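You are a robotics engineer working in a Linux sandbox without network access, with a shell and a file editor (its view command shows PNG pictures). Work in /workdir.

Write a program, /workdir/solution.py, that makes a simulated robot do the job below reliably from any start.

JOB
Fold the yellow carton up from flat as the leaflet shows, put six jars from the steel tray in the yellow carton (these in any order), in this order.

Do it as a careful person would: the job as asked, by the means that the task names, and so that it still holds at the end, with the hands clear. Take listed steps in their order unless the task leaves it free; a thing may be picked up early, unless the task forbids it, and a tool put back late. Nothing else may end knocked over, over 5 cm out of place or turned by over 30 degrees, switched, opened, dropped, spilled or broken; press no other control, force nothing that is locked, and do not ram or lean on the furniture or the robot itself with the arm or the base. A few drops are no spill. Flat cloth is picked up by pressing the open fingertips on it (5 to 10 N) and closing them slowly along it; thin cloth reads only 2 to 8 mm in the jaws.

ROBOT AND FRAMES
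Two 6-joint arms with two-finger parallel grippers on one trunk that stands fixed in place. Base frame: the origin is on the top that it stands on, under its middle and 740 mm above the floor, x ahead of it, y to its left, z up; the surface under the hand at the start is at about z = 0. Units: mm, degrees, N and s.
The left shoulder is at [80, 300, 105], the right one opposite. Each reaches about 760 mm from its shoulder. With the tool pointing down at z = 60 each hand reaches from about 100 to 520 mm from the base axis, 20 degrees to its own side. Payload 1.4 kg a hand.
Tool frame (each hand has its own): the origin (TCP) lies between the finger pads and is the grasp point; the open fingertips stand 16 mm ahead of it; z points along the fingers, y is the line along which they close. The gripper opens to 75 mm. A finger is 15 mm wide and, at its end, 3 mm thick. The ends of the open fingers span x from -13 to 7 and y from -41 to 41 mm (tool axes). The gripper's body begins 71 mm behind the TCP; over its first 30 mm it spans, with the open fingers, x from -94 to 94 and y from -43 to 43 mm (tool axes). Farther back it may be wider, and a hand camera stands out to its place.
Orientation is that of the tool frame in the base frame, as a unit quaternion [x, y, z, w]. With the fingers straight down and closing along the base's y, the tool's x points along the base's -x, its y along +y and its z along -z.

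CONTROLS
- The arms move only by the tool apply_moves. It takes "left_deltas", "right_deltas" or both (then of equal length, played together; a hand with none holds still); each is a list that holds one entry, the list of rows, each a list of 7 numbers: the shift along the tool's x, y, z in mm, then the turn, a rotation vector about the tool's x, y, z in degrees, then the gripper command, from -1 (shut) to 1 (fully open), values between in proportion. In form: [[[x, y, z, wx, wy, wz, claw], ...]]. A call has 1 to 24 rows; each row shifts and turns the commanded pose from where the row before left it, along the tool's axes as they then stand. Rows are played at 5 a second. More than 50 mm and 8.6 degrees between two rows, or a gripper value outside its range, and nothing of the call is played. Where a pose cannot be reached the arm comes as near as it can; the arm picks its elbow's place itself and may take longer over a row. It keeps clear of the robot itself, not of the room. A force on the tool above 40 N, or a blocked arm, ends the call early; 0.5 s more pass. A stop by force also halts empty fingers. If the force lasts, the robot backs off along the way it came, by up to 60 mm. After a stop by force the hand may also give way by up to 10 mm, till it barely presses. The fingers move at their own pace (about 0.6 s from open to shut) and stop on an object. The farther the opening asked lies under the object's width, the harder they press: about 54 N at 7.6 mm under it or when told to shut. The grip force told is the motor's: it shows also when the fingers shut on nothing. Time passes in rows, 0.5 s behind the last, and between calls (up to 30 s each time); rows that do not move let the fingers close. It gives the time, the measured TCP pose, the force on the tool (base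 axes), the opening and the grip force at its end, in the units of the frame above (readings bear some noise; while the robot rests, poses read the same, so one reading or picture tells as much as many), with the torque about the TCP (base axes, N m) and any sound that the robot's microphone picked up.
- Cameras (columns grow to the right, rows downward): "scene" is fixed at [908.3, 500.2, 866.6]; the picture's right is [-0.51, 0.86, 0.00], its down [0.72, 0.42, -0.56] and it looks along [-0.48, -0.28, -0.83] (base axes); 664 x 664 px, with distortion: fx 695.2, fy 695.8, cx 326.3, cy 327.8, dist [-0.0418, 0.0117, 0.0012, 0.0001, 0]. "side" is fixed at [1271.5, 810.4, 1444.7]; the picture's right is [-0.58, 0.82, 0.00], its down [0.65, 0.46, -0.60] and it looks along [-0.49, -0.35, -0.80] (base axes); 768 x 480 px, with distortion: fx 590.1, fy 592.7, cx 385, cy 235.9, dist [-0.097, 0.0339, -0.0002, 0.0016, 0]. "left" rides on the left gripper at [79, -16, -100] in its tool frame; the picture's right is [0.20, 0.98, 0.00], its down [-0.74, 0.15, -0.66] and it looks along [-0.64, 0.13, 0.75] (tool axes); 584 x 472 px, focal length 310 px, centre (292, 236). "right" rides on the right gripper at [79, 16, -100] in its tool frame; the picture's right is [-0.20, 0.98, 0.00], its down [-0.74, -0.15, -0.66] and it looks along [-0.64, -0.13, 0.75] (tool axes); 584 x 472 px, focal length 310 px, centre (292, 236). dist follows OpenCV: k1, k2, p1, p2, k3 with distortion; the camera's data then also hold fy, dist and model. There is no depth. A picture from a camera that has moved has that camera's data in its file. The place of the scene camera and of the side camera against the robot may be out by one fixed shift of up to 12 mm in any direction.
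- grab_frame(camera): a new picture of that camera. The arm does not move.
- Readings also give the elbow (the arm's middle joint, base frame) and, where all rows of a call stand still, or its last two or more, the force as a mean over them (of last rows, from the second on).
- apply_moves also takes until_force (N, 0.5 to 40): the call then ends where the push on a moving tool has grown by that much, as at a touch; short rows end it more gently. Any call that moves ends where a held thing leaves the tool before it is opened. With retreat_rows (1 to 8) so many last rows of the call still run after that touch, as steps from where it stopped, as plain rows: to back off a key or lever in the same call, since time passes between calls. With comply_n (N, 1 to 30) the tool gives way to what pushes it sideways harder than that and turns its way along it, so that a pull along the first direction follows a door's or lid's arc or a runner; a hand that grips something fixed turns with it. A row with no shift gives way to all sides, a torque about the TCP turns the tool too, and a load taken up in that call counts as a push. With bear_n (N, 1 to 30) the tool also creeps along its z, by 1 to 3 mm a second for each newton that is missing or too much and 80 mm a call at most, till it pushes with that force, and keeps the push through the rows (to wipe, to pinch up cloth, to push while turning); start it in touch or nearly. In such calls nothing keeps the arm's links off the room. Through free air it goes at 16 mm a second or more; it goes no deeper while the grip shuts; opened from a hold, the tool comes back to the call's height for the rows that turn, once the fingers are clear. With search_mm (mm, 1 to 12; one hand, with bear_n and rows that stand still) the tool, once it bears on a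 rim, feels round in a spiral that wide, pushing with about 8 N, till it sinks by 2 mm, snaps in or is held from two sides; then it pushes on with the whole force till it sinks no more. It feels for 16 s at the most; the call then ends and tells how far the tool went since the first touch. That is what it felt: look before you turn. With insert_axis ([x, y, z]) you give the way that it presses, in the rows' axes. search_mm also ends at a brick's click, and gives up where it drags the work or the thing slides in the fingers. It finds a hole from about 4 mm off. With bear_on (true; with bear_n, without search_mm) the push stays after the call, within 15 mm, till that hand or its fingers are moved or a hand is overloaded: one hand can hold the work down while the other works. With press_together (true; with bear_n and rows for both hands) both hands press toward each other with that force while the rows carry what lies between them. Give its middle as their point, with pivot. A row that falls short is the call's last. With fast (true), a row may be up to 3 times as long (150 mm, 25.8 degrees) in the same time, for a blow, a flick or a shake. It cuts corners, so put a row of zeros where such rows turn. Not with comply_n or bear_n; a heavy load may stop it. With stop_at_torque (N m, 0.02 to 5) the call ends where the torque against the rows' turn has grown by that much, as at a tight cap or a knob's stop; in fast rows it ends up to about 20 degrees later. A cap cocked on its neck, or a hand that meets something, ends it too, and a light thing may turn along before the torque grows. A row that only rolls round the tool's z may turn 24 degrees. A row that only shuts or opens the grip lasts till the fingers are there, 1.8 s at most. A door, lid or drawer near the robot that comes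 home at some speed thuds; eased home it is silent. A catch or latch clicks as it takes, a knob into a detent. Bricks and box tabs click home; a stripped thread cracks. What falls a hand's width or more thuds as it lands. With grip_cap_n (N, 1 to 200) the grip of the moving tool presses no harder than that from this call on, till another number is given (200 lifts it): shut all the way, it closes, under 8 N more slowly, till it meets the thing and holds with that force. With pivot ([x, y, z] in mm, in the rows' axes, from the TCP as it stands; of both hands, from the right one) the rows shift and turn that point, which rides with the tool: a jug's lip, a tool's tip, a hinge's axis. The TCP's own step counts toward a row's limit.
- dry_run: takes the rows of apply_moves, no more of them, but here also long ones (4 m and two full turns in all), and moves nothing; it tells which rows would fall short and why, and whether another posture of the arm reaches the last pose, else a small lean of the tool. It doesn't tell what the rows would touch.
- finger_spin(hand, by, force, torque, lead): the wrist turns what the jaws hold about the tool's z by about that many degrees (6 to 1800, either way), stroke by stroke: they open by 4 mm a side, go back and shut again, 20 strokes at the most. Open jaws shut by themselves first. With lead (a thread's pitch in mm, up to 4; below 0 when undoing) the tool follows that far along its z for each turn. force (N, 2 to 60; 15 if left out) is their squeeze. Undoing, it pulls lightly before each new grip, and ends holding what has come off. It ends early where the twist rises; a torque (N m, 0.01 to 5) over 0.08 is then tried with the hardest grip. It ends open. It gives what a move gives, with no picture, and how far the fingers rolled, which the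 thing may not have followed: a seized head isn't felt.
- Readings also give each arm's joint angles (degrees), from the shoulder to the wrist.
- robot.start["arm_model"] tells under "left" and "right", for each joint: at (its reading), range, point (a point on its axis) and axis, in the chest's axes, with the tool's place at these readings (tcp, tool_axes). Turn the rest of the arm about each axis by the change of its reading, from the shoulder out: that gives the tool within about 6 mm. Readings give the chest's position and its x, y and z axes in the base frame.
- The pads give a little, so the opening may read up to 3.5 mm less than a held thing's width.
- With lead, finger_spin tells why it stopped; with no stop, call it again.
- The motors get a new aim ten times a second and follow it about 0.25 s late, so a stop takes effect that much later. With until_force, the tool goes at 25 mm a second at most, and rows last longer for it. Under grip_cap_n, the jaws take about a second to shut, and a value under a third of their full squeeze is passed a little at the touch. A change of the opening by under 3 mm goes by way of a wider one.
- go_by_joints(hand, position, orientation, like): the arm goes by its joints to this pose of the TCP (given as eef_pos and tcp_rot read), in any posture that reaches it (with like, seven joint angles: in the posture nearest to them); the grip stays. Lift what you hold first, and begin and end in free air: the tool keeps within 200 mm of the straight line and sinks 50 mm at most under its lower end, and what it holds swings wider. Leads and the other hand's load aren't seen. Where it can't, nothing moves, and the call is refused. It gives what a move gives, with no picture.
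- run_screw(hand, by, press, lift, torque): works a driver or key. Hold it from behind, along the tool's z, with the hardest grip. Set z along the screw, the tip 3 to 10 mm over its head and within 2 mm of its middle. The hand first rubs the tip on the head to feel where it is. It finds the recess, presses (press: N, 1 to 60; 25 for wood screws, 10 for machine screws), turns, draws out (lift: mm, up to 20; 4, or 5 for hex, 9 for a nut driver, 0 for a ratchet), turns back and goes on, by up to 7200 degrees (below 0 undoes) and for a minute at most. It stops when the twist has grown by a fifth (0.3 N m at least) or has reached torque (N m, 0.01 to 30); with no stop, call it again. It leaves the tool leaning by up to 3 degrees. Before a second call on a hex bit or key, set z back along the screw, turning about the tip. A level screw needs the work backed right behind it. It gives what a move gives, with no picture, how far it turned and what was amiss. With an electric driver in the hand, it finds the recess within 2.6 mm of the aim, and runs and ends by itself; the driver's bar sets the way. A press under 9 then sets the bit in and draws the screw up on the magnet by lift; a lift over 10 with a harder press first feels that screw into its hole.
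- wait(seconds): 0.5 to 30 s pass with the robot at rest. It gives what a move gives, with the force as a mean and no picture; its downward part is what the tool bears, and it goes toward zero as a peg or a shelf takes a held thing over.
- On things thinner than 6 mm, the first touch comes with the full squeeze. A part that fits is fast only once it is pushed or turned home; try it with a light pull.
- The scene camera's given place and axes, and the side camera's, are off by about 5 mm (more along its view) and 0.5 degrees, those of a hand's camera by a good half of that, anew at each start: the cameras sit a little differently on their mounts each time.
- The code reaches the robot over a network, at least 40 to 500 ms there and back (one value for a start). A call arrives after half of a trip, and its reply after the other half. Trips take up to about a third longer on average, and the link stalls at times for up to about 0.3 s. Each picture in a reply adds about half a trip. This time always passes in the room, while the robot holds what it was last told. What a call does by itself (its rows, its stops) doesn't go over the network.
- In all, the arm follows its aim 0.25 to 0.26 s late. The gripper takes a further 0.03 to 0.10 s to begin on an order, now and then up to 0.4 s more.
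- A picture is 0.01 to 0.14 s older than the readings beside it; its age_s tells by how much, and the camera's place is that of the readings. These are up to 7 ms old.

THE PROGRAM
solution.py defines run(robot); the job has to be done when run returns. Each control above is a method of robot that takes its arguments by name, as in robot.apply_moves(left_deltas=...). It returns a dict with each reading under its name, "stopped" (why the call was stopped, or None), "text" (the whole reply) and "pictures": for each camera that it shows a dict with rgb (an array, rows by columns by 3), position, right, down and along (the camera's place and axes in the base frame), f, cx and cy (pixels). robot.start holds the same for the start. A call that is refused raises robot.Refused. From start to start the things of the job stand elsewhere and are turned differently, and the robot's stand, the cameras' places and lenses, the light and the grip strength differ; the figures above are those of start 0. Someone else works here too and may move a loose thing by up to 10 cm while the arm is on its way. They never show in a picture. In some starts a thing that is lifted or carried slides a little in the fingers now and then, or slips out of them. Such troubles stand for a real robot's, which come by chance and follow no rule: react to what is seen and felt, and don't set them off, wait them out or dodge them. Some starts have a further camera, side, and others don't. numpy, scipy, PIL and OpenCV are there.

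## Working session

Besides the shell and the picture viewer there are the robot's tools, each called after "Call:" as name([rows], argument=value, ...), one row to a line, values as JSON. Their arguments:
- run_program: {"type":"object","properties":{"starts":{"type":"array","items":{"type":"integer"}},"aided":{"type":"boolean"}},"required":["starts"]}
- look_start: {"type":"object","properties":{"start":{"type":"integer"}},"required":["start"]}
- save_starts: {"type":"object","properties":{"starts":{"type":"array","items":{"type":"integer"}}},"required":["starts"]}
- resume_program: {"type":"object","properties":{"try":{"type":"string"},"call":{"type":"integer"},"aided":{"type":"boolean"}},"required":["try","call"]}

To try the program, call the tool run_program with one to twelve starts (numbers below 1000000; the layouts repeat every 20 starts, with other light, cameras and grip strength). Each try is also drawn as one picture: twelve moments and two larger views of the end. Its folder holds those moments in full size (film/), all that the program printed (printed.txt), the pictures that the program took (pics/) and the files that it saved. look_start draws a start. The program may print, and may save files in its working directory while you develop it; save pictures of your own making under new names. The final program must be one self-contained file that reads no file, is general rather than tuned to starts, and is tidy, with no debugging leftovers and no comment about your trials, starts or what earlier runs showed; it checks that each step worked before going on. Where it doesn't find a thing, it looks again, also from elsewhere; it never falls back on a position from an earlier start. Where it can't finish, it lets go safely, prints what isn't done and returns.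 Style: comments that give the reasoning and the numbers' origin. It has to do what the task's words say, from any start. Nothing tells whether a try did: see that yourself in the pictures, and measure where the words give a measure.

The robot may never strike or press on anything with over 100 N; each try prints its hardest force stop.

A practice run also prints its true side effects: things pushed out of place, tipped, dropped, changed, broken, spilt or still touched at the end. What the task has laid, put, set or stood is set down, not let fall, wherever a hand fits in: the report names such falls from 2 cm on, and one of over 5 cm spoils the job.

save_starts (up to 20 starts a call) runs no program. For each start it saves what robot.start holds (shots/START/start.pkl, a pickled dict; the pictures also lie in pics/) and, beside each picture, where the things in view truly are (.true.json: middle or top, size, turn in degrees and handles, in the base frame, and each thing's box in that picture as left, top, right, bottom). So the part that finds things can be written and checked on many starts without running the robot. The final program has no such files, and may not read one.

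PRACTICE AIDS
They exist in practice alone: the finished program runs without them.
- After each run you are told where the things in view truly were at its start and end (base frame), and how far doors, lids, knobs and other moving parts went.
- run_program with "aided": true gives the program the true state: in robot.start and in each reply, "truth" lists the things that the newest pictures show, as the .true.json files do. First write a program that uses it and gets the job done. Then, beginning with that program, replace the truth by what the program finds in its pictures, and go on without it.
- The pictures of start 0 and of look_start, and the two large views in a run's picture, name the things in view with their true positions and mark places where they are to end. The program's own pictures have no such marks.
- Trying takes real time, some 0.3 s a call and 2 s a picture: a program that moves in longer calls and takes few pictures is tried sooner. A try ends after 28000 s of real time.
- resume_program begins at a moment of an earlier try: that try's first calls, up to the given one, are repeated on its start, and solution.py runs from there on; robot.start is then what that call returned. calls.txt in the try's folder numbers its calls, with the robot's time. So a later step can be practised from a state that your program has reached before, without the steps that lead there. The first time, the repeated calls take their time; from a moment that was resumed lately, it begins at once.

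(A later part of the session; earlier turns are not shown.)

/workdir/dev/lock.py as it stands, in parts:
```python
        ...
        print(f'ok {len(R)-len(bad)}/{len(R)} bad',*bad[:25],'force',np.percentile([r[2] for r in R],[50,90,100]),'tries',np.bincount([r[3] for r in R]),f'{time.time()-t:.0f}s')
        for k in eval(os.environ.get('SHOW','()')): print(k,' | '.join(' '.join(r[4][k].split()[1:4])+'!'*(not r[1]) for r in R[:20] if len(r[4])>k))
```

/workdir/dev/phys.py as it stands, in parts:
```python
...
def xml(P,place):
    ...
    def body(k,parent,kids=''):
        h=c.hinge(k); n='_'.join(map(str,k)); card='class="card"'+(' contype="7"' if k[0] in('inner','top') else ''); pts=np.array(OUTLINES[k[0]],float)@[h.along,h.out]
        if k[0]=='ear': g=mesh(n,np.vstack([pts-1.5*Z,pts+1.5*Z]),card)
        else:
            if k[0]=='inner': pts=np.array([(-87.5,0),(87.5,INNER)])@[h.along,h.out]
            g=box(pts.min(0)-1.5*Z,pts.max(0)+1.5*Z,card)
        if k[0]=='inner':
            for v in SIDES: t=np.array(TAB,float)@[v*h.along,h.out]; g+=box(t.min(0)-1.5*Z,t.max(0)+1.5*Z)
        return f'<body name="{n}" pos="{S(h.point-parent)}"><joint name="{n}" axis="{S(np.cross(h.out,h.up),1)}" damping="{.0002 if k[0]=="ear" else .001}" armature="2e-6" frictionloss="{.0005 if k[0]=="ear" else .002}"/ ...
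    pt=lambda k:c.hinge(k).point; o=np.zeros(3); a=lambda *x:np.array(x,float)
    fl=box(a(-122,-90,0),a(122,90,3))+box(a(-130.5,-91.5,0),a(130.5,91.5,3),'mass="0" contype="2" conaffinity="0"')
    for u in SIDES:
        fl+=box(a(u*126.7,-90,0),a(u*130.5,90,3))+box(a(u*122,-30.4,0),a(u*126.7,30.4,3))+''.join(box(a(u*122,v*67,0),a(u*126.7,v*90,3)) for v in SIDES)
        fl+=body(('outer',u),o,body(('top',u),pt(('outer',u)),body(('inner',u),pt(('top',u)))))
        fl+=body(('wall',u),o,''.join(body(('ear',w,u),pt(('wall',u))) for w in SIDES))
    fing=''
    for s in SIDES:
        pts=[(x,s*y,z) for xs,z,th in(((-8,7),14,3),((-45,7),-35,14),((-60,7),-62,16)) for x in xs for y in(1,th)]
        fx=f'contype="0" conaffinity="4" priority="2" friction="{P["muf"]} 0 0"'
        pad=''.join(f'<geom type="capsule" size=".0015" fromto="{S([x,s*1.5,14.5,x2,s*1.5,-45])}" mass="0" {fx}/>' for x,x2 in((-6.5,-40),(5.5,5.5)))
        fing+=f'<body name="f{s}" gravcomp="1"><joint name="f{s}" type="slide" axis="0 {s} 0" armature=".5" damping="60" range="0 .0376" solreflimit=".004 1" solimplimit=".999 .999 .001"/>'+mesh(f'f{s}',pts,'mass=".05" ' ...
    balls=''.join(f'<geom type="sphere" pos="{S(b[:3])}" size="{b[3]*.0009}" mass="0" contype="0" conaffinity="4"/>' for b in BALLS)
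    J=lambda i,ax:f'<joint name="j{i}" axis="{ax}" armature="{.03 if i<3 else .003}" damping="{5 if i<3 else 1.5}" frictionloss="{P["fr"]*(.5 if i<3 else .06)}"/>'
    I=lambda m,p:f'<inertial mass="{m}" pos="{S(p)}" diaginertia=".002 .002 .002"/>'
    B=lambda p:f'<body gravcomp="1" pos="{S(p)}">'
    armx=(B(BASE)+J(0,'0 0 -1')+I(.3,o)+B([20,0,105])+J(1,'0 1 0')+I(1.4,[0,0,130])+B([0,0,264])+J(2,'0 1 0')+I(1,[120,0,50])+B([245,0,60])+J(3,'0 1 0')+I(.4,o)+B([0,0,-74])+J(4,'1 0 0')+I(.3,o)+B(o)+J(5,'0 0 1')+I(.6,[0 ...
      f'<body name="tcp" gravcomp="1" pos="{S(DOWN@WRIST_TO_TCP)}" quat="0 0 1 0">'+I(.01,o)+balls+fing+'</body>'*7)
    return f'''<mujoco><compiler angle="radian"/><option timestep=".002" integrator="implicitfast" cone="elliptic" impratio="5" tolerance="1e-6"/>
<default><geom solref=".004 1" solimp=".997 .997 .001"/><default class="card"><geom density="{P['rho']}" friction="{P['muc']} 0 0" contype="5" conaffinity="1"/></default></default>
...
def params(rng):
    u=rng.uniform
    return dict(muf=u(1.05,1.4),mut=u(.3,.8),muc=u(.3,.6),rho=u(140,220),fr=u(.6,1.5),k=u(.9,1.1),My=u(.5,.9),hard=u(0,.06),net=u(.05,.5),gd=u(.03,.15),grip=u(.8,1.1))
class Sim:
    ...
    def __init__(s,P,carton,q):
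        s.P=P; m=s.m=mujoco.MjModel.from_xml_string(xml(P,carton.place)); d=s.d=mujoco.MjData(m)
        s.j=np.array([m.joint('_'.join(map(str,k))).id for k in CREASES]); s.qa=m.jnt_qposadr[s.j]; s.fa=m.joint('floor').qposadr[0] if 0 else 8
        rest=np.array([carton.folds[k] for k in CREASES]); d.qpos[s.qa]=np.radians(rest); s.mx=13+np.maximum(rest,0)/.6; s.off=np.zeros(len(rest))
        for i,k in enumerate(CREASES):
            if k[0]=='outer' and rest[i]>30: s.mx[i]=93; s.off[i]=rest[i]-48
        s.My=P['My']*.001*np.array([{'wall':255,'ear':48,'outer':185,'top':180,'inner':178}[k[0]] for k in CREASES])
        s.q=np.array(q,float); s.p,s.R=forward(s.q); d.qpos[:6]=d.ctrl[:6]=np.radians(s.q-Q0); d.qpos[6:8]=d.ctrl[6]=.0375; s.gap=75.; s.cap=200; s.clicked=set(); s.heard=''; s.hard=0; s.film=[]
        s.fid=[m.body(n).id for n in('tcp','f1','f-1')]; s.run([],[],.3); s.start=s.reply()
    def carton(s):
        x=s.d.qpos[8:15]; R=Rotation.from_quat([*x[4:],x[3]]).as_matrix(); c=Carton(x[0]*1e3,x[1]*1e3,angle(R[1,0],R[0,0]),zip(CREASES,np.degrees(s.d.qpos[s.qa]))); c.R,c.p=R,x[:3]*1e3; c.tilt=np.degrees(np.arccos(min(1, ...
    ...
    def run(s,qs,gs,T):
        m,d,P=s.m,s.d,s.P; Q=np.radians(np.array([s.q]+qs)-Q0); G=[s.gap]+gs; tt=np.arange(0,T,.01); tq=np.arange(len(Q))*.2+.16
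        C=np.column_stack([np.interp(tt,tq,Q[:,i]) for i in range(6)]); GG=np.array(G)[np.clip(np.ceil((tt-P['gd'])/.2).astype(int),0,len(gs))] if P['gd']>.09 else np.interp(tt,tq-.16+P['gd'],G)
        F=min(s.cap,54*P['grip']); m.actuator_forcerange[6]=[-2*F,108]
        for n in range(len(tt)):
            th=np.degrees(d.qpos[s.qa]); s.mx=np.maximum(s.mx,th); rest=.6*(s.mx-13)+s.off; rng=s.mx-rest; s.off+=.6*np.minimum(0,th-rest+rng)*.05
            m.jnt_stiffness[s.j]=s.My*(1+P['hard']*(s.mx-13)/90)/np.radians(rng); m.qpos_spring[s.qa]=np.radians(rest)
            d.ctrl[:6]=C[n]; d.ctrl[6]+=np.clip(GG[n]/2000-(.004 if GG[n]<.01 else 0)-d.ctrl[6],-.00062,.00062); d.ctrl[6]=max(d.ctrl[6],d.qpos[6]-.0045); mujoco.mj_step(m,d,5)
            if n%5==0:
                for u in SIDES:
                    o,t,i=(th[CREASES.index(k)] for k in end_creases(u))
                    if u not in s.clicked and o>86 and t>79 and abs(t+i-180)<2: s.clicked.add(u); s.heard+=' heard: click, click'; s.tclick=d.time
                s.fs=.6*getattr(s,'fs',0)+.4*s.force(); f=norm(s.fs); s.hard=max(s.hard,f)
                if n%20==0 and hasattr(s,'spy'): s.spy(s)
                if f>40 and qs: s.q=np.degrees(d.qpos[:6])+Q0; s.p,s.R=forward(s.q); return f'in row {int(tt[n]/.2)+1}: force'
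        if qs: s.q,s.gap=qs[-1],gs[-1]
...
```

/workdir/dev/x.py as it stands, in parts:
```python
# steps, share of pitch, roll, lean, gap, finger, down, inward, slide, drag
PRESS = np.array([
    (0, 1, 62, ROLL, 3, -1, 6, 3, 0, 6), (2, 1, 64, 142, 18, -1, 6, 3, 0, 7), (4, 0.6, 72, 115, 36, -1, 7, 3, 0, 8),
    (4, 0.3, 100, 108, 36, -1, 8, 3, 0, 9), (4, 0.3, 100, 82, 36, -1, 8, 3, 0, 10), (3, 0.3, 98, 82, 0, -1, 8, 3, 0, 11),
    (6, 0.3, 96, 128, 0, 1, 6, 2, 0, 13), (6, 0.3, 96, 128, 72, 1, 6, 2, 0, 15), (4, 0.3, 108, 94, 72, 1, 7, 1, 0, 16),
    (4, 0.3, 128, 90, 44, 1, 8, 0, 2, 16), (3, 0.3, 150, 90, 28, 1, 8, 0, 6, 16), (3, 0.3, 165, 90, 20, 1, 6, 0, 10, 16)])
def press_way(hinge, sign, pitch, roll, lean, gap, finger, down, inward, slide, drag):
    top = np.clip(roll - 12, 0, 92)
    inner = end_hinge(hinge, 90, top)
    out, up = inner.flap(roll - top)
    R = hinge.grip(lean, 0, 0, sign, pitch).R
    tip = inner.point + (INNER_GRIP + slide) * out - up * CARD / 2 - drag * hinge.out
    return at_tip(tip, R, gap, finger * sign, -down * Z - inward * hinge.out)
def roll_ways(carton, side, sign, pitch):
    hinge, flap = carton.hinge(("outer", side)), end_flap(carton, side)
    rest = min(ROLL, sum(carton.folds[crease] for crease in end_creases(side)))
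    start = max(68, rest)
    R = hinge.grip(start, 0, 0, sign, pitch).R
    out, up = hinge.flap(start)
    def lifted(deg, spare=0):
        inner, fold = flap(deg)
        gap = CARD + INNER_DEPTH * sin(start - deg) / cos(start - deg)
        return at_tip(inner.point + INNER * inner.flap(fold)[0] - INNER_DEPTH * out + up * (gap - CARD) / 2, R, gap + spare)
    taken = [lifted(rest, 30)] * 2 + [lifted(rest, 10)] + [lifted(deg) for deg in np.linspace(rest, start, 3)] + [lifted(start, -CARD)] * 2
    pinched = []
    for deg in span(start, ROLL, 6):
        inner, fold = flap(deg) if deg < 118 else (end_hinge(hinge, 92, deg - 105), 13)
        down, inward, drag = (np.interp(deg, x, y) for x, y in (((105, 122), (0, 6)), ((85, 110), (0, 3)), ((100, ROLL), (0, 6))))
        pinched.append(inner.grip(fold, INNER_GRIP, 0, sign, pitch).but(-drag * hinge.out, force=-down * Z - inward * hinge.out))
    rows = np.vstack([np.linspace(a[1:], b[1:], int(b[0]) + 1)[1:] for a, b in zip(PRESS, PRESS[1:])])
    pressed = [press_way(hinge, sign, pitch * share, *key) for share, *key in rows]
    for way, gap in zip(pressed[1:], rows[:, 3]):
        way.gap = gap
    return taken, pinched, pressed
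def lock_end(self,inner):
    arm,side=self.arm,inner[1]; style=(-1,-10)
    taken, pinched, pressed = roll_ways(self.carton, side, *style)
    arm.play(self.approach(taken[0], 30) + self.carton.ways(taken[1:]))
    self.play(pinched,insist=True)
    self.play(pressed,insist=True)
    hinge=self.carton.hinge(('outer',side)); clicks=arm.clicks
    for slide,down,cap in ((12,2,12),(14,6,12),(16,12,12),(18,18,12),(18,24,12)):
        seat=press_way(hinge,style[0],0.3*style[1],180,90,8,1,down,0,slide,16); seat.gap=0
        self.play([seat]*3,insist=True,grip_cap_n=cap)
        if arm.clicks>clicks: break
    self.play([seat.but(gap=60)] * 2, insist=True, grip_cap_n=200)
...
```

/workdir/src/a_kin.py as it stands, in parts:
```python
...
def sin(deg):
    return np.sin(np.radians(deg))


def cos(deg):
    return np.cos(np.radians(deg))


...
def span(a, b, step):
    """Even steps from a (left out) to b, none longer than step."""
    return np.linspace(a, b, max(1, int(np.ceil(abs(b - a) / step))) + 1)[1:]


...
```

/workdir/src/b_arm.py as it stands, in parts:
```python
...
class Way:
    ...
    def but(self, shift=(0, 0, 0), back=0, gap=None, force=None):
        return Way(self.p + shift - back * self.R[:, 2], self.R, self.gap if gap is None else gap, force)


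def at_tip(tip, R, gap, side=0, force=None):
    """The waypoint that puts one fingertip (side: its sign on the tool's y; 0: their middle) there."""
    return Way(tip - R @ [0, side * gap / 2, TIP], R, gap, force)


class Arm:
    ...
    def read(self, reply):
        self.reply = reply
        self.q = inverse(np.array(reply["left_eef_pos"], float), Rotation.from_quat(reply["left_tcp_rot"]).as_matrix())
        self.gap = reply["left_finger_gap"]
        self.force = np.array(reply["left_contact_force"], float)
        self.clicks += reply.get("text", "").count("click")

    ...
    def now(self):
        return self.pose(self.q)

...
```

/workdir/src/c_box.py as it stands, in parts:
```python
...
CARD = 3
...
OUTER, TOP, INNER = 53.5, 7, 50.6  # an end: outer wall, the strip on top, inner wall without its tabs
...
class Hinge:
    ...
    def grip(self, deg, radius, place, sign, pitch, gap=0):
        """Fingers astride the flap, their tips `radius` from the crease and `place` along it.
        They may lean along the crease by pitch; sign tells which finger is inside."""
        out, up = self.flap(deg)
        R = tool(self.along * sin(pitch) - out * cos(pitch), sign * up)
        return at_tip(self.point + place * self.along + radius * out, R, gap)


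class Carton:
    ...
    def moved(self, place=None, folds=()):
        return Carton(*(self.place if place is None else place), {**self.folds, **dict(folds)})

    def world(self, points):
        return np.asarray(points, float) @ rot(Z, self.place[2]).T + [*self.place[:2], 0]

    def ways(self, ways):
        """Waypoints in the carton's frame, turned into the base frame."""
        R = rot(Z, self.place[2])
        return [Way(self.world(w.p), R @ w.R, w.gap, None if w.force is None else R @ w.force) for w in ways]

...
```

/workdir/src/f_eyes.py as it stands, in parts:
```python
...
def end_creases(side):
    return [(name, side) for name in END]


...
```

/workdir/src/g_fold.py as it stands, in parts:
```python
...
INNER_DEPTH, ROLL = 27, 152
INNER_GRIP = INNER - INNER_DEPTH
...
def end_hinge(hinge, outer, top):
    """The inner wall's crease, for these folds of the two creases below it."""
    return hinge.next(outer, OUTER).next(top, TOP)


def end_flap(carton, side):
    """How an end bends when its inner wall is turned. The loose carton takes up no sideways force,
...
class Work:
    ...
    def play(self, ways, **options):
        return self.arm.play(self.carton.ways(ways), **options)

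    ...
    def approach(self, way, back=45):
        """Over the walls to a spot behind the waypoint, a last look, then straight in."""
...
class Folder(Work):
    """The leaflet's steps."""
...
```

```bash
cd /workdir && cp dev/phys.py /tmp/phys0.py; for v in 's/xx/xx/' 's/impratio="5"/impratio="1"/' 's/impratio="5"/impratio="5" noslip_iterations="3"/' 's/armature="2e-6"/armature="4e-5"/' 's/timestep=".002"/timestep=".001"/;s/mj_step(m,d,5)/mj_step(m,d,10)/' 's/cone="elliptic" impratio="5"/cone="pyramidal"/'; do sed "$v" /tmp/phys0.py > dev/phys.py; echo "$v"; ( time X=dev/x.py python3 dev/lock.py 1 1 | sed -n 3,5p ) 2>&1 | grep -v "^$\|user\|sys"; done
```

```text
s/xx/xx/
4.4 o42 t9 i10 L69 g3 A(r48 n2) B(r47 n-1) Ax-70 z83 F[2,4] in28
7.8 o49 t53 i58 L150 g3 A(r48 n1) B(r49 n-2) Ax11 z66 F[1,5] in28
13.3 o48 t32 i35 L122 g-0 A(r23 n-72) B(r23 n-72) Ax38 z39 F[0,-0] in26
real	0m4.009s
s/impratio="5"/impratio="1"/
4.4 o61 t4 i3 L68 g3 A(r25 n1) B(r25 n-1) Ax-40 z78 F[1,1] in-0
7.8 o86 t55 i10 L151 g3 A(r25 n1) B(r25 n-1) Ax23 z73 F[0,6] in15
13.3 o84 t98 i11 L124 g-0 A(r39 n2) B(r39 n2) Ax40 z47 F[-0,3] in15
real	0m3.607s
s/impratio="5"/impratio="5" noslip_iterations="3"/
4.4 o48 t2 i5 L68 g-0 A(r63 n36) B(r63 n36) Ax-106 z77 F[0,-0] in67
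7.8 o27 t15 i103 L149 g3 A(r49 n2) B(r49 n-1) Ax-14 z60 F[-1,4] in60
13.3 o48 t3 i55 L123 g-0 A(r10 n-63) B(r10 n-63) Ax23 z39 F[0,-0] in36
real	0m4.250s
s/armature="2e-6"/armature="4e-5"/
4.4 o62 t3 i3 L68 g3 A(r24 n1) B(r24 n-1) Ax-39 z77 F[0,0] in-1
7.8 o85 t55 i10 L151 g3 A(r24 n1) B(r24 n-1) Ax21 z72 F[0,6] in18
13.3 o84 t99 i12 L124 g-0 A(r36 n2) B(r36 n2) Ax37 z47 F[-0,3] in19
real	0m3.980s
s/timestep=".002"/timestep=".001"/;s/mj_step(m,d,5)/mj_step(m,d,10)/
4.4 o62 t3 i3 L68 g3 A(r24 n1) B(r24 n-1) Ax-38 z76 F[0,0] in-1
7.9 o85 t56 i10 L151 g3 A(r24 n1) B(r24 n-1) Ax21 z72 F[0,6] in19
13.3 o86 t98 i11 L125 g-0 A(r32 n2) B(r32 n2) Ax35 z48 F[-0,4] in19
real	0m5.903s
s/cone="elliptic" impratio="5"/cone="pyramidal"/
4.4 o61 t3 i3 L68 g3 A(r25 n1) B(r25 n-1) Ax-39 z77 F[0,0] in0
7.8 o87 t54 i10 L151 g3 A(r24 n1) B(r24 n-1) Ax23 z72 F[0,6] in16
13.3 o81 t96 i15 L124 g-0 A(r42 n2) B(r42 n2) Ax40 z48 F[-1,3] in17
real	0m3.167s
```

```bash
cd /workdir && sed 's/armature="2e-6"/armature="4e-5"/;s/impratio="5"/impratio="{P["imp"]}"/;s/grip=u(.8,1.1))/grip=u(.8,1.1),imp=10**u(.5,1.3))/' /tmp/phys0.py > dev/phys.py; CON=1 X=dev/x.py python3 dev/lock.py 1 1; CON=1 python3 dev/lock.py 1 1 | sed -n 3,4p
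```

```text
{'muf': 1.23, 'mut': 0.78, 'muc': 0.34, 'rho': 215.89, 'fr': 0.88, 'k': 0.98, 'My': 0.83, 'hard': 0.02, 'net': 0.3, 'gd': 0.03, 'grip': 1.03, 'imp': 8.52} [ 0.5 -1.2  1.1]
2.0 o48 t-0 i-0 L68 g44 A(r60 n20) B(r44 n-21) Ax-97 z77 F[0,-0] in-0 world/floor:0.8
4.4 o59 t4 i4 L68 g3 A(r25 n1) B(r25 n-1) Ax-41 z76 F[1,1] in-2 world/floor:2.1 f1/inner_1:55.4 f-1/inner_1:55.4
7.8 o90 t52 i10 L152 g3 A(r25 n1) B(r25 n-1) Ax27 z72 F[0,7] in7 world/floor:7.7 f1/inner_1:58.4 f-1/inner_1:52.4 outer_1/ear_1_1:0.1 outer_1/ear_1_-1:0.1
13.3 o85 t100 i12 L124 g-0 A(r45 n2) B(r45 n2) Ax45 z44 F[-1,3] in7 world/floor:3.6 f-1/inner_1:2.9 outer_1/ear_1_1:0.1 outer_1/ear_1_-1:0.1 inner_1/ear_1_1:0.4 inner_1/ear_1_-1:0.4
17.8 o90 t109 i43 L91 g23 A(r17 n-19) B(r28 n1) Ax-2 z29 F[1,11] in6 world/floor:11.7 f1/outer_1:3.1 f-1/inner_1:5.0 outer_1/ear_1_1:0.1 outer_1/ear_1_-1:2.6 top_1/ear_1_1:4.3 top_1/ear_1_-1:4.3 outer_-1/ear_-1_-1:0.1
19.0 o90 t105 i52 L91 g20 A(r19 n-17) B(r27 n1) Ax-2 z29 F[2,10] in6 world/floor:11.0 f1/outer_1:12.9 f-1/inner_1:11.9 floor/inner_1:8.7 outer_1/ear_1_1:0.1 outer_1/ear_1_-1:1.3
20.3 o90 t105 i52 L91 g20 A(r19 n-17) B(r27 n1) Ax-2 z29 F[2,15] in6 world/floor:16.2 f1/outer_1:12.8 f-1/inner_1:13.3 floor/inner_1:12.2 outer_1/ear_1_1:0.1 outer_1/ear_1_-1:0.7
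21.5 o90 t106 i52 L91 g20 A(r19 n-17) B(r27 n1) Ax-2 z29 F[1,22] in6 world/floor:23.3 f1/outer_1:12.8 f-1/inner_1:14.6 floor/inner_1:14.9 outer_1/ear_1_1:0.1 outer_1/ear_1_-1:0.3
22.8 o90 t106 i51 L91 g20 A(r20 n-17) B(r27 n1) Ax-2 z28 F[1,29] in6 world/floor:30.3 f1/outer_1:12.8 f-1/inner_1:15.7 floor/inner_1:17.1 outer_1/ear_1_1:0.1 outer_1/ear_1_-1:0.1 top_1/ear_1_1:0.1 top_1/ear_1_-1:0.2 outer_-1/ear_-1_-1:0.1
24.0 o90 t107 i51 L91 g20 A(r20 n-18) B(r28 n1) Ax-2 z28 F[1,35] in6 world/floor:35.5 f1/outer_1:12.9 f-1/inner_1:17.6 floor/inner_1:21.5 outer_1/ear_1_1:0.1 outer_1/ear_1_-1:0.1 top_1/ear_1_1:0.1 top_1/ear_1_-1:0.2 outer_-1/ear_-1_-1:0.1
25.1 o50 t62 i44 L90 g60 A(r-19 n-32) B(r36 n-57) Ax-36 z12 F[0,0] in25 world/floor:1.0 tcp/inner_1:0.2
3.6 o32 t11 i24 L67 g3 A(r29 n1) B(r29 n-1) Ax-64 z60 F[0,4] in-4 world/floor:4.9 f1/inner_1:54.8 f-1/inner_1:56.0
6.7 o80 t46 i26 L152 g3 A(r29 n1) B(r29 n-1) Ax19 z75 F[-0,0] in1 world/floor:0.8 f1/inner_1:55.3 f-1/inner_1:55.5 outer_1/ear_1_-1:0.1 outer_-1/ear_-1_-1:0.1
```

```bash
cd /workdir && python3 - <<'P'
s=open('dev/x.py').read()
a=s.index('PRESS = '); b=s.index('def press_way')
s=s[:a]+'''PRESS = np.array([
    (0, 1, 62, ROLL, 3, -1, 6, 2, 0, 6), (2, 1, 64, 142, 18, -1, 6, 2, 0, 6), (4, 0.6, 72, 115, 32, -1, 7, 1.5, 0, 7),
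    (4, 0.3, 100, 108, 32, -1, 8, 1, 0, 8), (4, 0.3, 100, 84, 32, -1, 8, 1, 0, 8), (3, 0.3, 98, 84, 0, -1, 8, 1, 0, 8),
    (4, 0.3, 96, 116, 0, 1, 7, 1, 0, 8), (7, 0.3, 96, 116, 60, 1, 7, 1, 0, 8), (3, 0.3, 108, 94, 60, 1, 7, 1, 0, 8),
    (4, 0.3, 128, 90, 38, 1, 8, 0, 2, 8), (3, 0.3, 150, 90, 26, 1, 5, 0, 6, 8), (3, 0.3, 165, 90, 17, 1, 1, 0, 10, 8), (2, 0.3, 180, 90, 8, 1, 0, 0, 12, 8)])
'''+s[b:]
s=s.replace("((85, 110), (0, 3))","((85, 110), (0, 2.5))")
s=s.replace("""    self.play(pressed,insist=True)
""","""    self.play(pressed[:21],insist=True)
    self.play(pressed[21:31],insist=True)
    self.play(pressed[31:],insist=True,grip_cap_n=20)
""")
s=s.replace("((12,2,12),(14,6,12),(16,12,12),(18,18,12),(18,24,12))","((12,0,20),(14,10,10),(16,18,10),(18,24,10),(18,30,14))").replace("slide,16)","slide,8)")
open('dev/x.py','w').write(s)
s=open('dev/lock.py').read()
s=s.replace("r[4][k].split()[1:4])+","[r[4][k].split()[j] for j in(1,2,3,5,8)]).replace('B(','')+")
open('dev/lock.py','w').write(s)
P
X=dev/x.py SHOW="2,3,4,5,6" python3 dev/lock.py 0:40
```

```text
ok 7/40 bad 1 2 3 4 5 6 7 8 9 10 12 13 14 15 16 17 19 20 21 22 24 25 26 28 29 force [ 41.   61.1 102. ] tries [ 0 40] 88s
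2 o87 t56 i10 g3 r25 | o90 t52 i10 g3 r25! | o89 t55 i9 g3 r25! | o86 t56 i9 g3 r23! | o87 t54 i10 g3 r26! | o87 t55 i10 g3 r24! | o86 t56 i10 g3 r22! | o90 t54 i7 g3 r25! | o90 t52 i10 g3 r28! | o85 t56 i10 g3 r26! | o84 t57 i10 g3 r26! | o86 t58 i8 g3 r21 | o90 t52 i10 g3 r26! | o89 t53 i9 g3 r24! | o88 t53 i10 g3 r25! | o85 t56 i10 g3 r27! | o83 t57 i11 g3 r24! | o80 t61 i10 g3 r24! | o85 t56 i10 g3 r27 | o89 t53 i10 g3 r25!
3 o89 t100 i11 g-0 r29 | o89 t99 i10 g-0 r33! | o89 t101 i11 g-0 r35! | o87 t103 i11 g-0 r31! | o89 t99 i10 g-0 r29! | o89 t97 i10 g-0 r28! | o90 t100 i10 g-0 r24! | o86 t101 i12 g-0 r42! | o87 t98 i11 g-0 r41! | o89 t97 i11 g-0 r28! | o89 t99 i11 g-0 r30! | o88 t104 i10 g-0 r30 | o90 t96 i10 g-0 r33! | o90 t100 i10 g-0 r30! | o90 t100 i11 g-0 r29! | o89 t96 i10 g-0 r28! | o89 t96 i13 g-0 r25! | o87 t98 i14 g-0 r24! | o88 t96 i10 g-0 r31 | o89 t98 i10 g-0 r31!
4 o85 t97 i19 g60 r35 | o87 t100 i10 g60 r34! | o87 t99 i14 g60 r43! | o86 t101 i13 g60 r34! | o85 t98 i17 g60 r37! | o85 t100 i13 g60 r31! | o88 t103 i13 g60 r30! | o84 t97 i18 g60 r44! | o84 t98 i13 g60 r41! | o87 t99 i11 g60 r28! | o87 t99 i12 g60 r37! | o84 t96 i19 g60 r39 | o85 t98 i14 g60 r38! | o86 t101 i14 g60 r34! | o85 t98 i17 g60 r38! | o84 t99 i11 g60 r33! | o86 t98 i14 g60 r28! | o85 t99 i16 g60 r25! | o86 t98 i11 g60 r30 | o85 t100 i13 g60 r35!
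5 o90 t105 i54 g18 r24 | o89 t99 i62 g16 r20! | o90 t106 i51 g19 r25! | o89 t94 i70 g17 r25! | o90 t97 i64 g15 r17! | o89 t98 i64 g17 r23! | o89 t87 i82 g15 r26! | o90 t88 i78 g16 r24! | o90 t104 i54 g17 r20! | o89 t89 i78 g15 r22! | o90 t99 i60 g15 r17! | o90 t88 i78 g16 r27 | o90 t103 i55 g17 r21! | o89 t106 i52 g18 r24! | o90 t99 i61 g16 r19! | o89 t103 i57 g15 r17! | o89 t100 i61 g16 r21! | o88 t93 i72 g16 r25! | o89 t94 i70 g15 r20 | o89 t104 i55 g18 r23!
6 o89 t105 i53 g18 r24 | o89 t99 i62 g16 r20! | o90 t107 i51 g19 r25! | o89 t94 i70 g17 r25! | o90 t98 i63 g15 r17! | o89 t98 i64 g17 r23! | o88 t86 i83 g15 r26! | o90 t87 i78 g16 r24! | o90 t104 i54 g17 r20! | o89 t89 i78 g15 r22! | o90 t100 i60 g15 r17! | o90 t86 i81 g16 r27 | o89 t104 i55 g17 r21! | o89 t106 i52 g18 r24! | o90 t100 i60 g16 r19! | o89 t104 i55 g15 r17! | o89 t101 i60 g16 r21! | o88 t93 i73 g16 r25! | o89 t95 i69 g15 r20 | o89 t104 i55 g18 r23!
```

```bash
cd /workdir && python3 - <<'P'
s=open('dev/x.py').read()
s=s.replace("(4, 0.3, 128, 90, 38, 1, 8, 0, 2, 8), (3, 0.3, 150, 90, 26, 1, 5, 0, 6, 8), (3, 0.3, 165, 90, 17, 1, 1, 0, 10, 8), (2, 0.3, 180, 90, 8, 1, 0, 0, 12, 8)])",
"(4, 0.3, 128, 92, 40, 1, 8, 0, 3, 8), (3, 0.3, 145, 94, 34, 1, 7, 0, 12, 8), (3, 0.3, 152, 96, 32, 1, 4, 0, 20, 8), (4, 0.3, 180, 88, 8, 1, 0, 0, 20, 8)])")
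s=s.replace("self.play(pressed[31:],insist=True,grip_cap_n=20)","self.play(pressed[31:],insist=True)")
s=s.replace("((12,0,20),(14,10,10),(16,18,10),(18,24,10),(18,30,14))","((19,0,200),(19,10,10),(19,18,10),(19,24,10),(19,30,14))")
open('dev/x.py','w').write(s)
P
X=dev/x.py SHOW="5,6" python3 dev/lock.py 0:30
```

```text
ok 25/30 bad 16 17 24 25 28 force [17.5 37.3 44. ] tries [ 0 30] 66s
5 o88 t83 i88 g15 r33 | o88 t85 i85 g15 r32 | o88 t84 i87 g15 r34 | o88 t83 i89 g15 r35 | o89 t86 i84 g15 r30 | o88 t84 i87 g15 r34 | o88 t83 i89 g15 r35 | o89 t83 i88 g15 r34 | o89 t86 i82 g16 r30 | o88 t85 i86 g15 r32 | o89 t86 i82 g15 r28 | o88 t83 i88 g15 r35 | o88 t85 i85 g15 r31 | o88 t84 i87 g15 r34 | o88 t85 i85 g15 r31 | o88 t85 i85 g15 r30 | o88 t84 i87 g15 r33! | o88 t83 i88 g15 r34! | o88 t85 i85 g15 r31 | o88 t85 i85 g15 r33
6 o89 t80 i100 g10 r34 | o89 t73 i107 g10 r32 | o89 t80 i100 g10 r34 | o89 t79 i102 g10 r35 | o89 t79 i102 g10 r29 | o89 t78 i102 g10 r34 | o89 t78 i102 g10 r35 | o90 t72 i108 g10 r33 | o90 t68 i112 g9 r29 | o89 t79 i101 g10 r32 | o89 t79 i101 g10 r27 | o89 t78 i102 g10 r35 | o89 t80 i101 g10 r31 | o89 t78 i102 g10 r34 | o89 t83 i97 g10 r30 | o89 t79 i102 g10 r30 | o89 t78 i102 g10 r33! | o89 t78 i102 g10 r34! | o89 t80 i100 g10 r31 | o89 t80 i101 g10 r33
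```

```bash
cd /workdir && python3 - <<'P'
s=open('dev/phys.py').read()
s=s.replace("if u not in s.clicked and o>86 and t>79 and abs(t+i-180)<2:","if u not in s.clicked and o>86 and t>(79 if P.get('strict') else 63) and abs(t+i-180)<2:")
s=s.replace('priority="2" friction','priority="2" solimp=".99 .99 .001" friction')
open('dev/phys.py','w').write(s)
P
NOISE=2 X=dev/x.py SHOW="1,3,4,5" python3 dev/lock.py 0:60; NOISE=2 python3 dev/lock.py 0:30
```

```text
ok 54/60 bad 20 25 27 39 48 58 force [12.  23.5 45. ] tries [ 0 60] 120s
1 o58 t5 i5 g3 r25 | o56 t6 i6 g3 r27 | o56 t5 i7 g3 r25 | o59 t4 i4 g3 r24 | o60 t4 i4 g3 r25 | o62 t3 i3 g3 r23 | o61 t3 i3 g3 r20 | o58 t5 i5 g3 r26 | o57 t5 i6 g3 r32 | o61 t4 i4 g3 r28 | o59 t5 i5 g3 r25 | o62 t3 i3 g3 r19 | o59 t4 i4 g3 r28 | o60 t4 i4 g3 r24 | o59 t5 i5 g3 r25 | o61 t3 i3 g3 r27 | o62 t3 i3 g3 r21 | o62 t3 i3 g3 r24 | o61 t3 i3 g3 r28 | o61 t4 i4 g3 r25
3 o90 t101 i10 g-0 r27 | o88 t100 i10 g-0 r38 | o90 t101 i13 g-0 r35 | o89 t103 i10 g-0 r32 | o90 t98 i10 g-0 r26 | o90 t96 i9 g-0 r24 | o90 t101 i10 g-0 r21 | o87 t101 i11 g-0 r43 | o89 t94 i10 g-0 r39 | o89 t95 i10 g-0 r28 | o90 t100 i10 g-0 r26 | o86 t96 i25 g-0 r30 | o90 t94 i10 g-0 r32 | o90 t100 i10 g-0 r29 | o90 t101 i11 g-0 r28 | o90 t94 i9 g-0 r27 | o90 t98 i11 g-0 r21 | o87 t98 i12 g-0 r23 | o89 t91 i10 g-0 r29 | o87 t99 i11 g-0 r37
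4 o88 t101 i15 g60 r31 | o86 t101 i11 g60 r39 | o89 t101 i13 g60 r45 | o88 t103 i11 g60 r37 | o89 t103 i12 g60 r31 | o84 t100 i10 g60 r27 | o90 t106 i11 g60 r24 | o85 t100 i13 g60 r43 | o86 t97 i11 g60 r39 | o87 t97 i10 g60 r29 | o87 t103 i12 g60 r26 | o82 t91 i27 g60 r42 | o85 t97 i14 g60 r41 | o86 t102 i13 g60 r34 | o88 t103 i13 g60 r35 | o84 t97 i11 g60 r32 | o88 t100 i12 g60 r24 | o86 t100 i12 g60 r24 | o88 t95 i10 g60 r29 | o85 t100 i12 g60 r38
5 o88 t83 i88 g15 r36 | o89 t84 i86 g16 r34 | o89 t83 i88 g15 r34 | o88 t84 i88 g15 r36 | o88 t87 i81 g16 r32 | o88 t85 i84 g16 r34 | o88 t83 i88 g15 r37 | o89 t84 i85 g16 r34 | o89 t86 i82 g16 r29 | o88 t89 i79 g16 r32 | o88 t87 i82 g16 r34 | o89 t83 i89 g15 r36 | o89 t89 i79 g16 r29 | o88 t85 i85 g16 r35 | o88 t84 i86 g15 r34 | o88 t90 i77 g16 r29 | o88 t85 i85 g16 r34 | o88 t85 i84 g16 r34 | o88 t87 i82 g15 r29 | o88 t87 i81 g16 r32
ok 30/30 bad force [ 9.  13.1 16. ] tries [ 0 30] 66s
```

```bash
cd /workdir && python3 - <<'P'
s=open('dev/phys.py').read()
s=s.replace("'top':180,","'top':180*P['top'],").replace("imp=10**u(.5,1.3))","imp=10**u(.5,1.3),top=u(1,1.15))").replace("hard=u(0,.06)","hard=u(0,.1)")
open('dev/phys.py','w').write(s)
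s=open('dev/lock.py').read()
s=s.replace("        for k in eval(","        for r in [r for r in R if not r[1]][:int(os.environ.get('BAD',6))]: print(r[0],' | '.join(' '.join([c.split()[j] for j in(1,2,3,5,8)]).replace('B(','') for c in r[4][1:7] if c[0].isdigit()))\n        for k in eval(")
open('dev/lock.py','w').write(s)
P
NOISE=2 X=dev/x.py python3 dev/lock.py 0:60; NOISE=1.5 SHOW="2,3" python3 dev/lock.py 0:30
```

```text
ok 54/60 bad 8 11 18 39 52 58 force [11. 26. 51.] tries [ 0 60] 87s
8 o52 t7 i8 g3 r25 | o85 t59 i8 g3 r25 | o90 t102 i14 g-0 r36 | o21 t114 i19 g60 r87 | o22 t151 i18 g14 r51 | o34 t150 i22 g-0 r56
11 o61 t4 i4 g3 r22 | o90 t54 i8 g3 r22 | o88 t103 i14 g-0 r37 | o22 t112 i17 g60 r83 | o-14 t139 i21 g16 r51 | o-18 t137 i23 g9 r52
18 o55 t6 i7 g3 r21 | o91 t52 i10 g3 r21 | o89 t100 i18 g-0 r38 | o23 t104 i33 g60 r93 | o31 t77 i58 g14 r68 | o35 t75 i56 g-0 r55
39 o63 t3 i2 g3 r18 | o85 t57 i9 g3 r18 | o20 t106 i10 g3 r45 | o40 t60 i-0 g60 r-6 | o13 t69 i2 g14 r-8 | o14 t78 i-3 g3 r-6
52 o62 t3 i3 g3 r19 | o91 t53 i8 g3 r19 | o90 t103 i15 g-0 r31 | o23 t109 i16 g60 r76 | o-14 t134 i23 g16 r48 | o-47 t134 i19 g6 r42
58 o63 t2 i3 g3 r21 | o86 t14 i51 g3 r21 | o90 t13 i107 g-0 r25 | o75 t13 i111 g60 r48 | o90 t46 i125 g14 r41 | o90 t56 i123 g9 r41
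ok 24/30 bad 11 18 21 24 26 29 force [11.  24.1 47. ] tries [ 0 30] 71s
11 o36 t9 i22 g3 r25 | o79 t11 i61 g3 r25 | o79 t34 i94 g-0 r36 | o90 t42 i129 g16 r58 | o90 t56 i124 g9 r56 | o90 t57 i122 g9 r56
18 o28 t9 i31 g3 r29 | o78 t11 i63 g3 r29 | o86 t34 i92 g-0 r33 | o90 t48 i124 g15 r57 | o90 t57 i123 g9 r56 | o90 t58 i122 g9 r55
21 o35 t9 i23 g3 r27 | o81 t11 i60 g3 r27 | o84 t15 i108 g-0 r32 | o90 t34 i135 g16 r55 | o90 t55 i124 g9 r55 | o90 t56 i124 g9 r55
24 o38 t9 i20 g3 r23 | o81 t10 i60 g3 r23 | o89 t13 i102 g-0 r25 | o90 t51 i120 g15 r46 | o90 t57 i123 g9 r45 | o90 t58 i122 g9 r45
26 o29 t8 i30 g3 r35 | o75 t9 i67 g3 r35 | o83 t10 i106 g-0 r36 | o90 t45 i125 g15 r44 | o90 t57 i123 g9 r43 | o90 t58 i122 g9 r43
29 o35 t9 i23 g3 r30 | o79 t10 i62 g3 r30 | o82 t10 i107 g-0 r32 | o90 t39 i132 g15 r52 | o90 t55 i125 g9 r50 | o90 t56 i124 g9 r50
2 o82 t11 i59 g3 r29 | o80 t12 i59 g3 r26 | o78 t11 i63 g3 r30 | o82 t11 i58 g3 r23 | o81 t11 i59 g3 r28 | o81 t12 i59 g3 r31 | o81 t34 i36 g3 r26 | o75 t14 i62 g3 r28 | o80 t48 i24 g3 r29 | o79 t32 i41 g3 r31 | o79 t11 i61 g3 r29 | o79 t11 i61 g3 r25! | o78 t14 i60 g3 r28 | o83 t22 i46 g3 r24 | o81 t11 i58 g3 r27 | o80 t12 i60 g3 r26 | o80 t13 i57 g3 r28 | o79 t14 i58 g3 r30 | o78 t11 i63 g3 r29! | o78 t12 i61 g3 r30
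3 o83 t35 i81 g-0 r31 | o82 t52 i64 g-0 r27 | o86 t32 i88 g-0 r34 | o80 t42 i83 g-0 r26 | o83 t27 i87 g-0 r29 | o83 t35 i84 g-0 r34 | o84 t79 i33 g-0 r26 | o82 t70 i54 g-0 r32 | o87 t95 i21 g-0 r32 | o80 t76 i37 g-0 r32 | o87 t34 i80 g-0 r30 | o79 t34 i94 g-0 r36! | o85 t67 i53 g-0 r29 | o83 t80 i38 g-0 r25 | o86 t39 i78 g-0 r28 | o81 t32 i90 g-0 r28 | o78 t63 i52 g-0 r28 | o80 t63 i53 g-0 r31 | o86 t34 i92 g-0 r33! | o81 t41 i78 g-0 r31
```

```bash
cd /workdir && sed -i 's/My=u(.5,.9)/My=u(.4,.8)/' dev/phys.py && cat > dev/x.py <<'E'
# steps, share of pitch, roll, lean, gap, finger, down, inward, slide
PRESS = np.array([
    (0, 1, 62, ROLL, 3, -1, 6, 1, 0), (2, 1, 64, 142, 18, -1, 4, 1, 0), (4, 0.6, 72, 115, 32, -1, 4.5, 1, 0),
    (3, 0.3, 92, 106, 32, -1, 5, 0.5, 0), (4, 0.3, 94, 82, 32, -1, 5, 0.5, 0), (3, 0.3, 92, 82, 0, -1, 5, 0.5, 0),
    (5, 0.3, 90, 116, 0, 1, 4.5, 0.5, 3), (7, 0.3, 90, 116, 60, 1, 4.5, 0.5, 3), (3, 0.3, 104, 94, 60, 1, 5, 0.5, 3),
    (4, 0.3, 128, 92, 42, 1, 6, 0, 4), (3, 0.3, 145, 94, 35, 1, 7, 0, 12), (3, 0.3, 152, 96, 32, 1, 5, 0, 20), (4, 0.3, 180, 88, 8, 1, 0, 0, 20)])
BIAS=[100,116,9,85,108,3,100,6]
def press_way(hinge, sign, pitch, roll, lean, gap, finger, down, inward, slide):
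    top = np.clip(roll - 12, 0, 92)
    inner = end_hinge(hinge, 90, top)
    out, up = inner.flap(roll - top)
    R = hinge.grip(lean, 0, 0, sign, pitch).R
    tip = inner.point + (INNER_GRIP + slide) * out - up * CARD / 2
    return at_tip(tip, R, gap, finger * sign, -down * Z - inward * hinge.out)
def roll_ways(carton, side, sign, pitch):
    hinge, flap = carton.hinge(("outer", side)), end_flap(carton, side)
    rest = min(ROLL, sum(carton.folds[crease] for crease in end_creases(side)))
    start = max(68, rest)
    R = hinge.grip(start, 0, 0, sign, pitch).R
    out, up = hinge.flap(start)
    def lifted(deg, spare=0):
        inner, fold = flap(deg)
        gap = CARD + INNER_DEPTH * sin(start - deg) / cos(start - deg)
        return at_tip(inner.point + INNER * inner.flap(fold)[0] - INNER_DEPTH * out + up * (gap - CARD) / 2, R, gap + spare)
    taken = [lifted(rest, 30)] * 2 + [lifted(rest, 10)] + [lifted(deg) for deg in np.linspace(rest, start, 3)] + [lifted(start, -CARD)] * 2
    pinched = []; B=BIAS
    for deg in span(start, ROLL, 6):
        inner, fold = flap(deg) if deg < 118 else (end_hinge(hinge, 92, deg - 105), 13)
        down, inward, drag = (np.interp(deg, x, y) for x, y in ((B[:2], (0, B[2])), (B[3:5], (0, B[5])), ((B[6], ROLL), (0, B[7]))))
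        pinched.append(inner.grip(fold, INNER_GRIP, 0, sign, pitch).but(-drag * hinge.out, force=-down * Z - inward * hinge.out))
    rows = np.vstack([np.linspace(a[1:], b[1:], int(b[0]) + 1)[1:] for a, b in zip(PRESS, PRESS[1:])])
    pressed = [press_way(hinge, sign, pitch * share, *key) for share, *key in rows]
    for way, gap in zip(pressed[1:], rows[:, 3]):
        way.gap = gap
    return taken, pinched, pressed
def lock_end(self,inner):
    arm,side=self.arm,inner[1]; style=(-1,-10)
    taken, pinched, pressed = roll_ways(self.carton, side, *style)
    arm.play(self.approach(taken[0], 30) + self.carton.ways(taken[1:]))
    self.play(pinched,insist=True)
    hinge=self.carton.hinge(('outer',side)); clicks=arm.clicks
    nominal=self.carton.world(end_hinge(hinge,90,50).grip(12,INNER_GRIP,0,*style).p)
    self.eyes.carton=self.carton.moved(self.carton.place+(arm.now.p-nominal)*[1,1,0])
    self.play(pressed[:21],insist=True)
    self.play(pressed[21:31],insist=True)
    self.play(pressed[31:],insist=True)
    seat=press_way(hinge,style[0],0.3*style[1],180,90,8,1,1,0,19); seat.gap=0
    self.play([seat]*3,insist=True)
Folder.lock_end=lock_end
E
NOISE=2 X=dev/x.py SHOW="2,3,4" python3 dev/lock.py 0:80
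```

```text
ok 75/80 bad 3 24 39 77 79 force [13. 15. 19.] tries [ 0 80] 118s
3 o62 t3 i3 g3 r19 | o87 t57 i8 g3 r19 | o21 t109 i11 g3 r49 | o48 t59 i0 g60 r2 | o84 t56 i4 g17 r-15 | o83 t41 i-5 g10 r-17
24 o62 t3 i3 g3 r20 | o91 t49 i10 g3 r20 | o70 t94 i17 g-0 r50 | o46 t57 i3 g60 r14 | o43 t55 i3 g17 r-16 | o60 t43 i-1 g11 r-17
39 o63 t2 i2 g3 r18 | o89 t57 i5 g3 r18 | o7 t97 i13 g3 r43 | o43 t53 i-0 g60 r-5 | o12 t68 i3 g14 r-8 | o15 t81 i-8 g4 r-7
77 o61 t4 i4 g3 r19 | o90 t55 i7 g3 r19 | o52 t103 i12 g-0 r50 | o47 t59 i0 g60 r6 | o40 t79 i3 g14 r-7 | o36 t74 i-1 g7 r-7
79 o62 t3 i3 g3 r18 | o81 t63 i7 g3 r18 | o36 t71 i6 g3 r8 | o46 t51 i0 g60 r-6 | o22 t67 i4 g14 r-6 | o22 t80 i1 g3 r-6
2 o88 t53 i10 g3 r27 | o90 t52 i9 g3 r21 | o90 t56 i6 g3 r27 | o87 t57 i8 g3 r19! | o88 t54 i9 g3 r27 | o87 t59 i7 g3 r31 | o83 t61 i8 g3 r22 | o91 t60 i2 g3 r24 | o85 t63 i5 g3 r25 | o89 t55 i8 g3 r30 | o86 t56 i10 g3 r26 | o91 t59 i3 g3 r22 | o92 t53 i8 g3 r26 | o90 t55 i6 g3 r21 | o90 t51 i10 g3 r24 | o90 t54 i8 g3 r23 | o85 t57 i10 g3 r24 | o86 t59 i7 g3 r29 | o92 t55 i7 g3 r20 | o90 t54 i8 g3 r28
3 o89 t81 i11 g-0 r26 | o90 t81 i9 g-0 r21 | o88 t90 i12 g-0 r28 | o21 t109 i11 g3 r49! | o89 t81 i10 g-0 r26 | o90 t88 i10 g-0 r32 | o88 t88 i9 g-0 r21 | o87 t95 i11 g-0 r36 | o90 t95 i12 g-0 r26 | o89 t84 i10 g-0 r30 | o88 t84 i11 g-0 r26 | o87 t97 i11 g-0 r35 | o88 t91 i13 g-0 r37 | o90 t90 i9 g-0 r22 | o90 t80 i10 g-0 r23 | o90 t88 i10 g-0 r23 | o88 t83 i10 g-0 r24 | o87 t88 i10 g-0 r29 | o90 t98 i11 g-0 r26 | o90 t84 i10 g-0 r28
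4 o87 t87 i15 g60 r26 | o90 t94 i11 g60 r21 | o87 t97 i13 g60 r28 | o48 t59 i0 g60 r2! | o88 t88 i11 g60 r26 | o86 t93 i16 g60 r34 | o90 t97 i10 g60 r21 | o86 t96 i19 g60 r36 | o90 t103 i15 g60 r28 | o89 t92 i11 g60 r30 | o89 t88 i16 g60 r26 | o86 t96 i22 g60 r35 | o87 t95 i15 g60 r39 | o90 t100 i11 g60 r24 | o89 t88 i12 g60 r23 | o90 t94 i17 g60 r28 | o88 t92 i10 g60 r24 | o86 t94 i13 g60 r29 | o90 t105 i15 g60 r28 | o89 t94 i12 g60 r33
```

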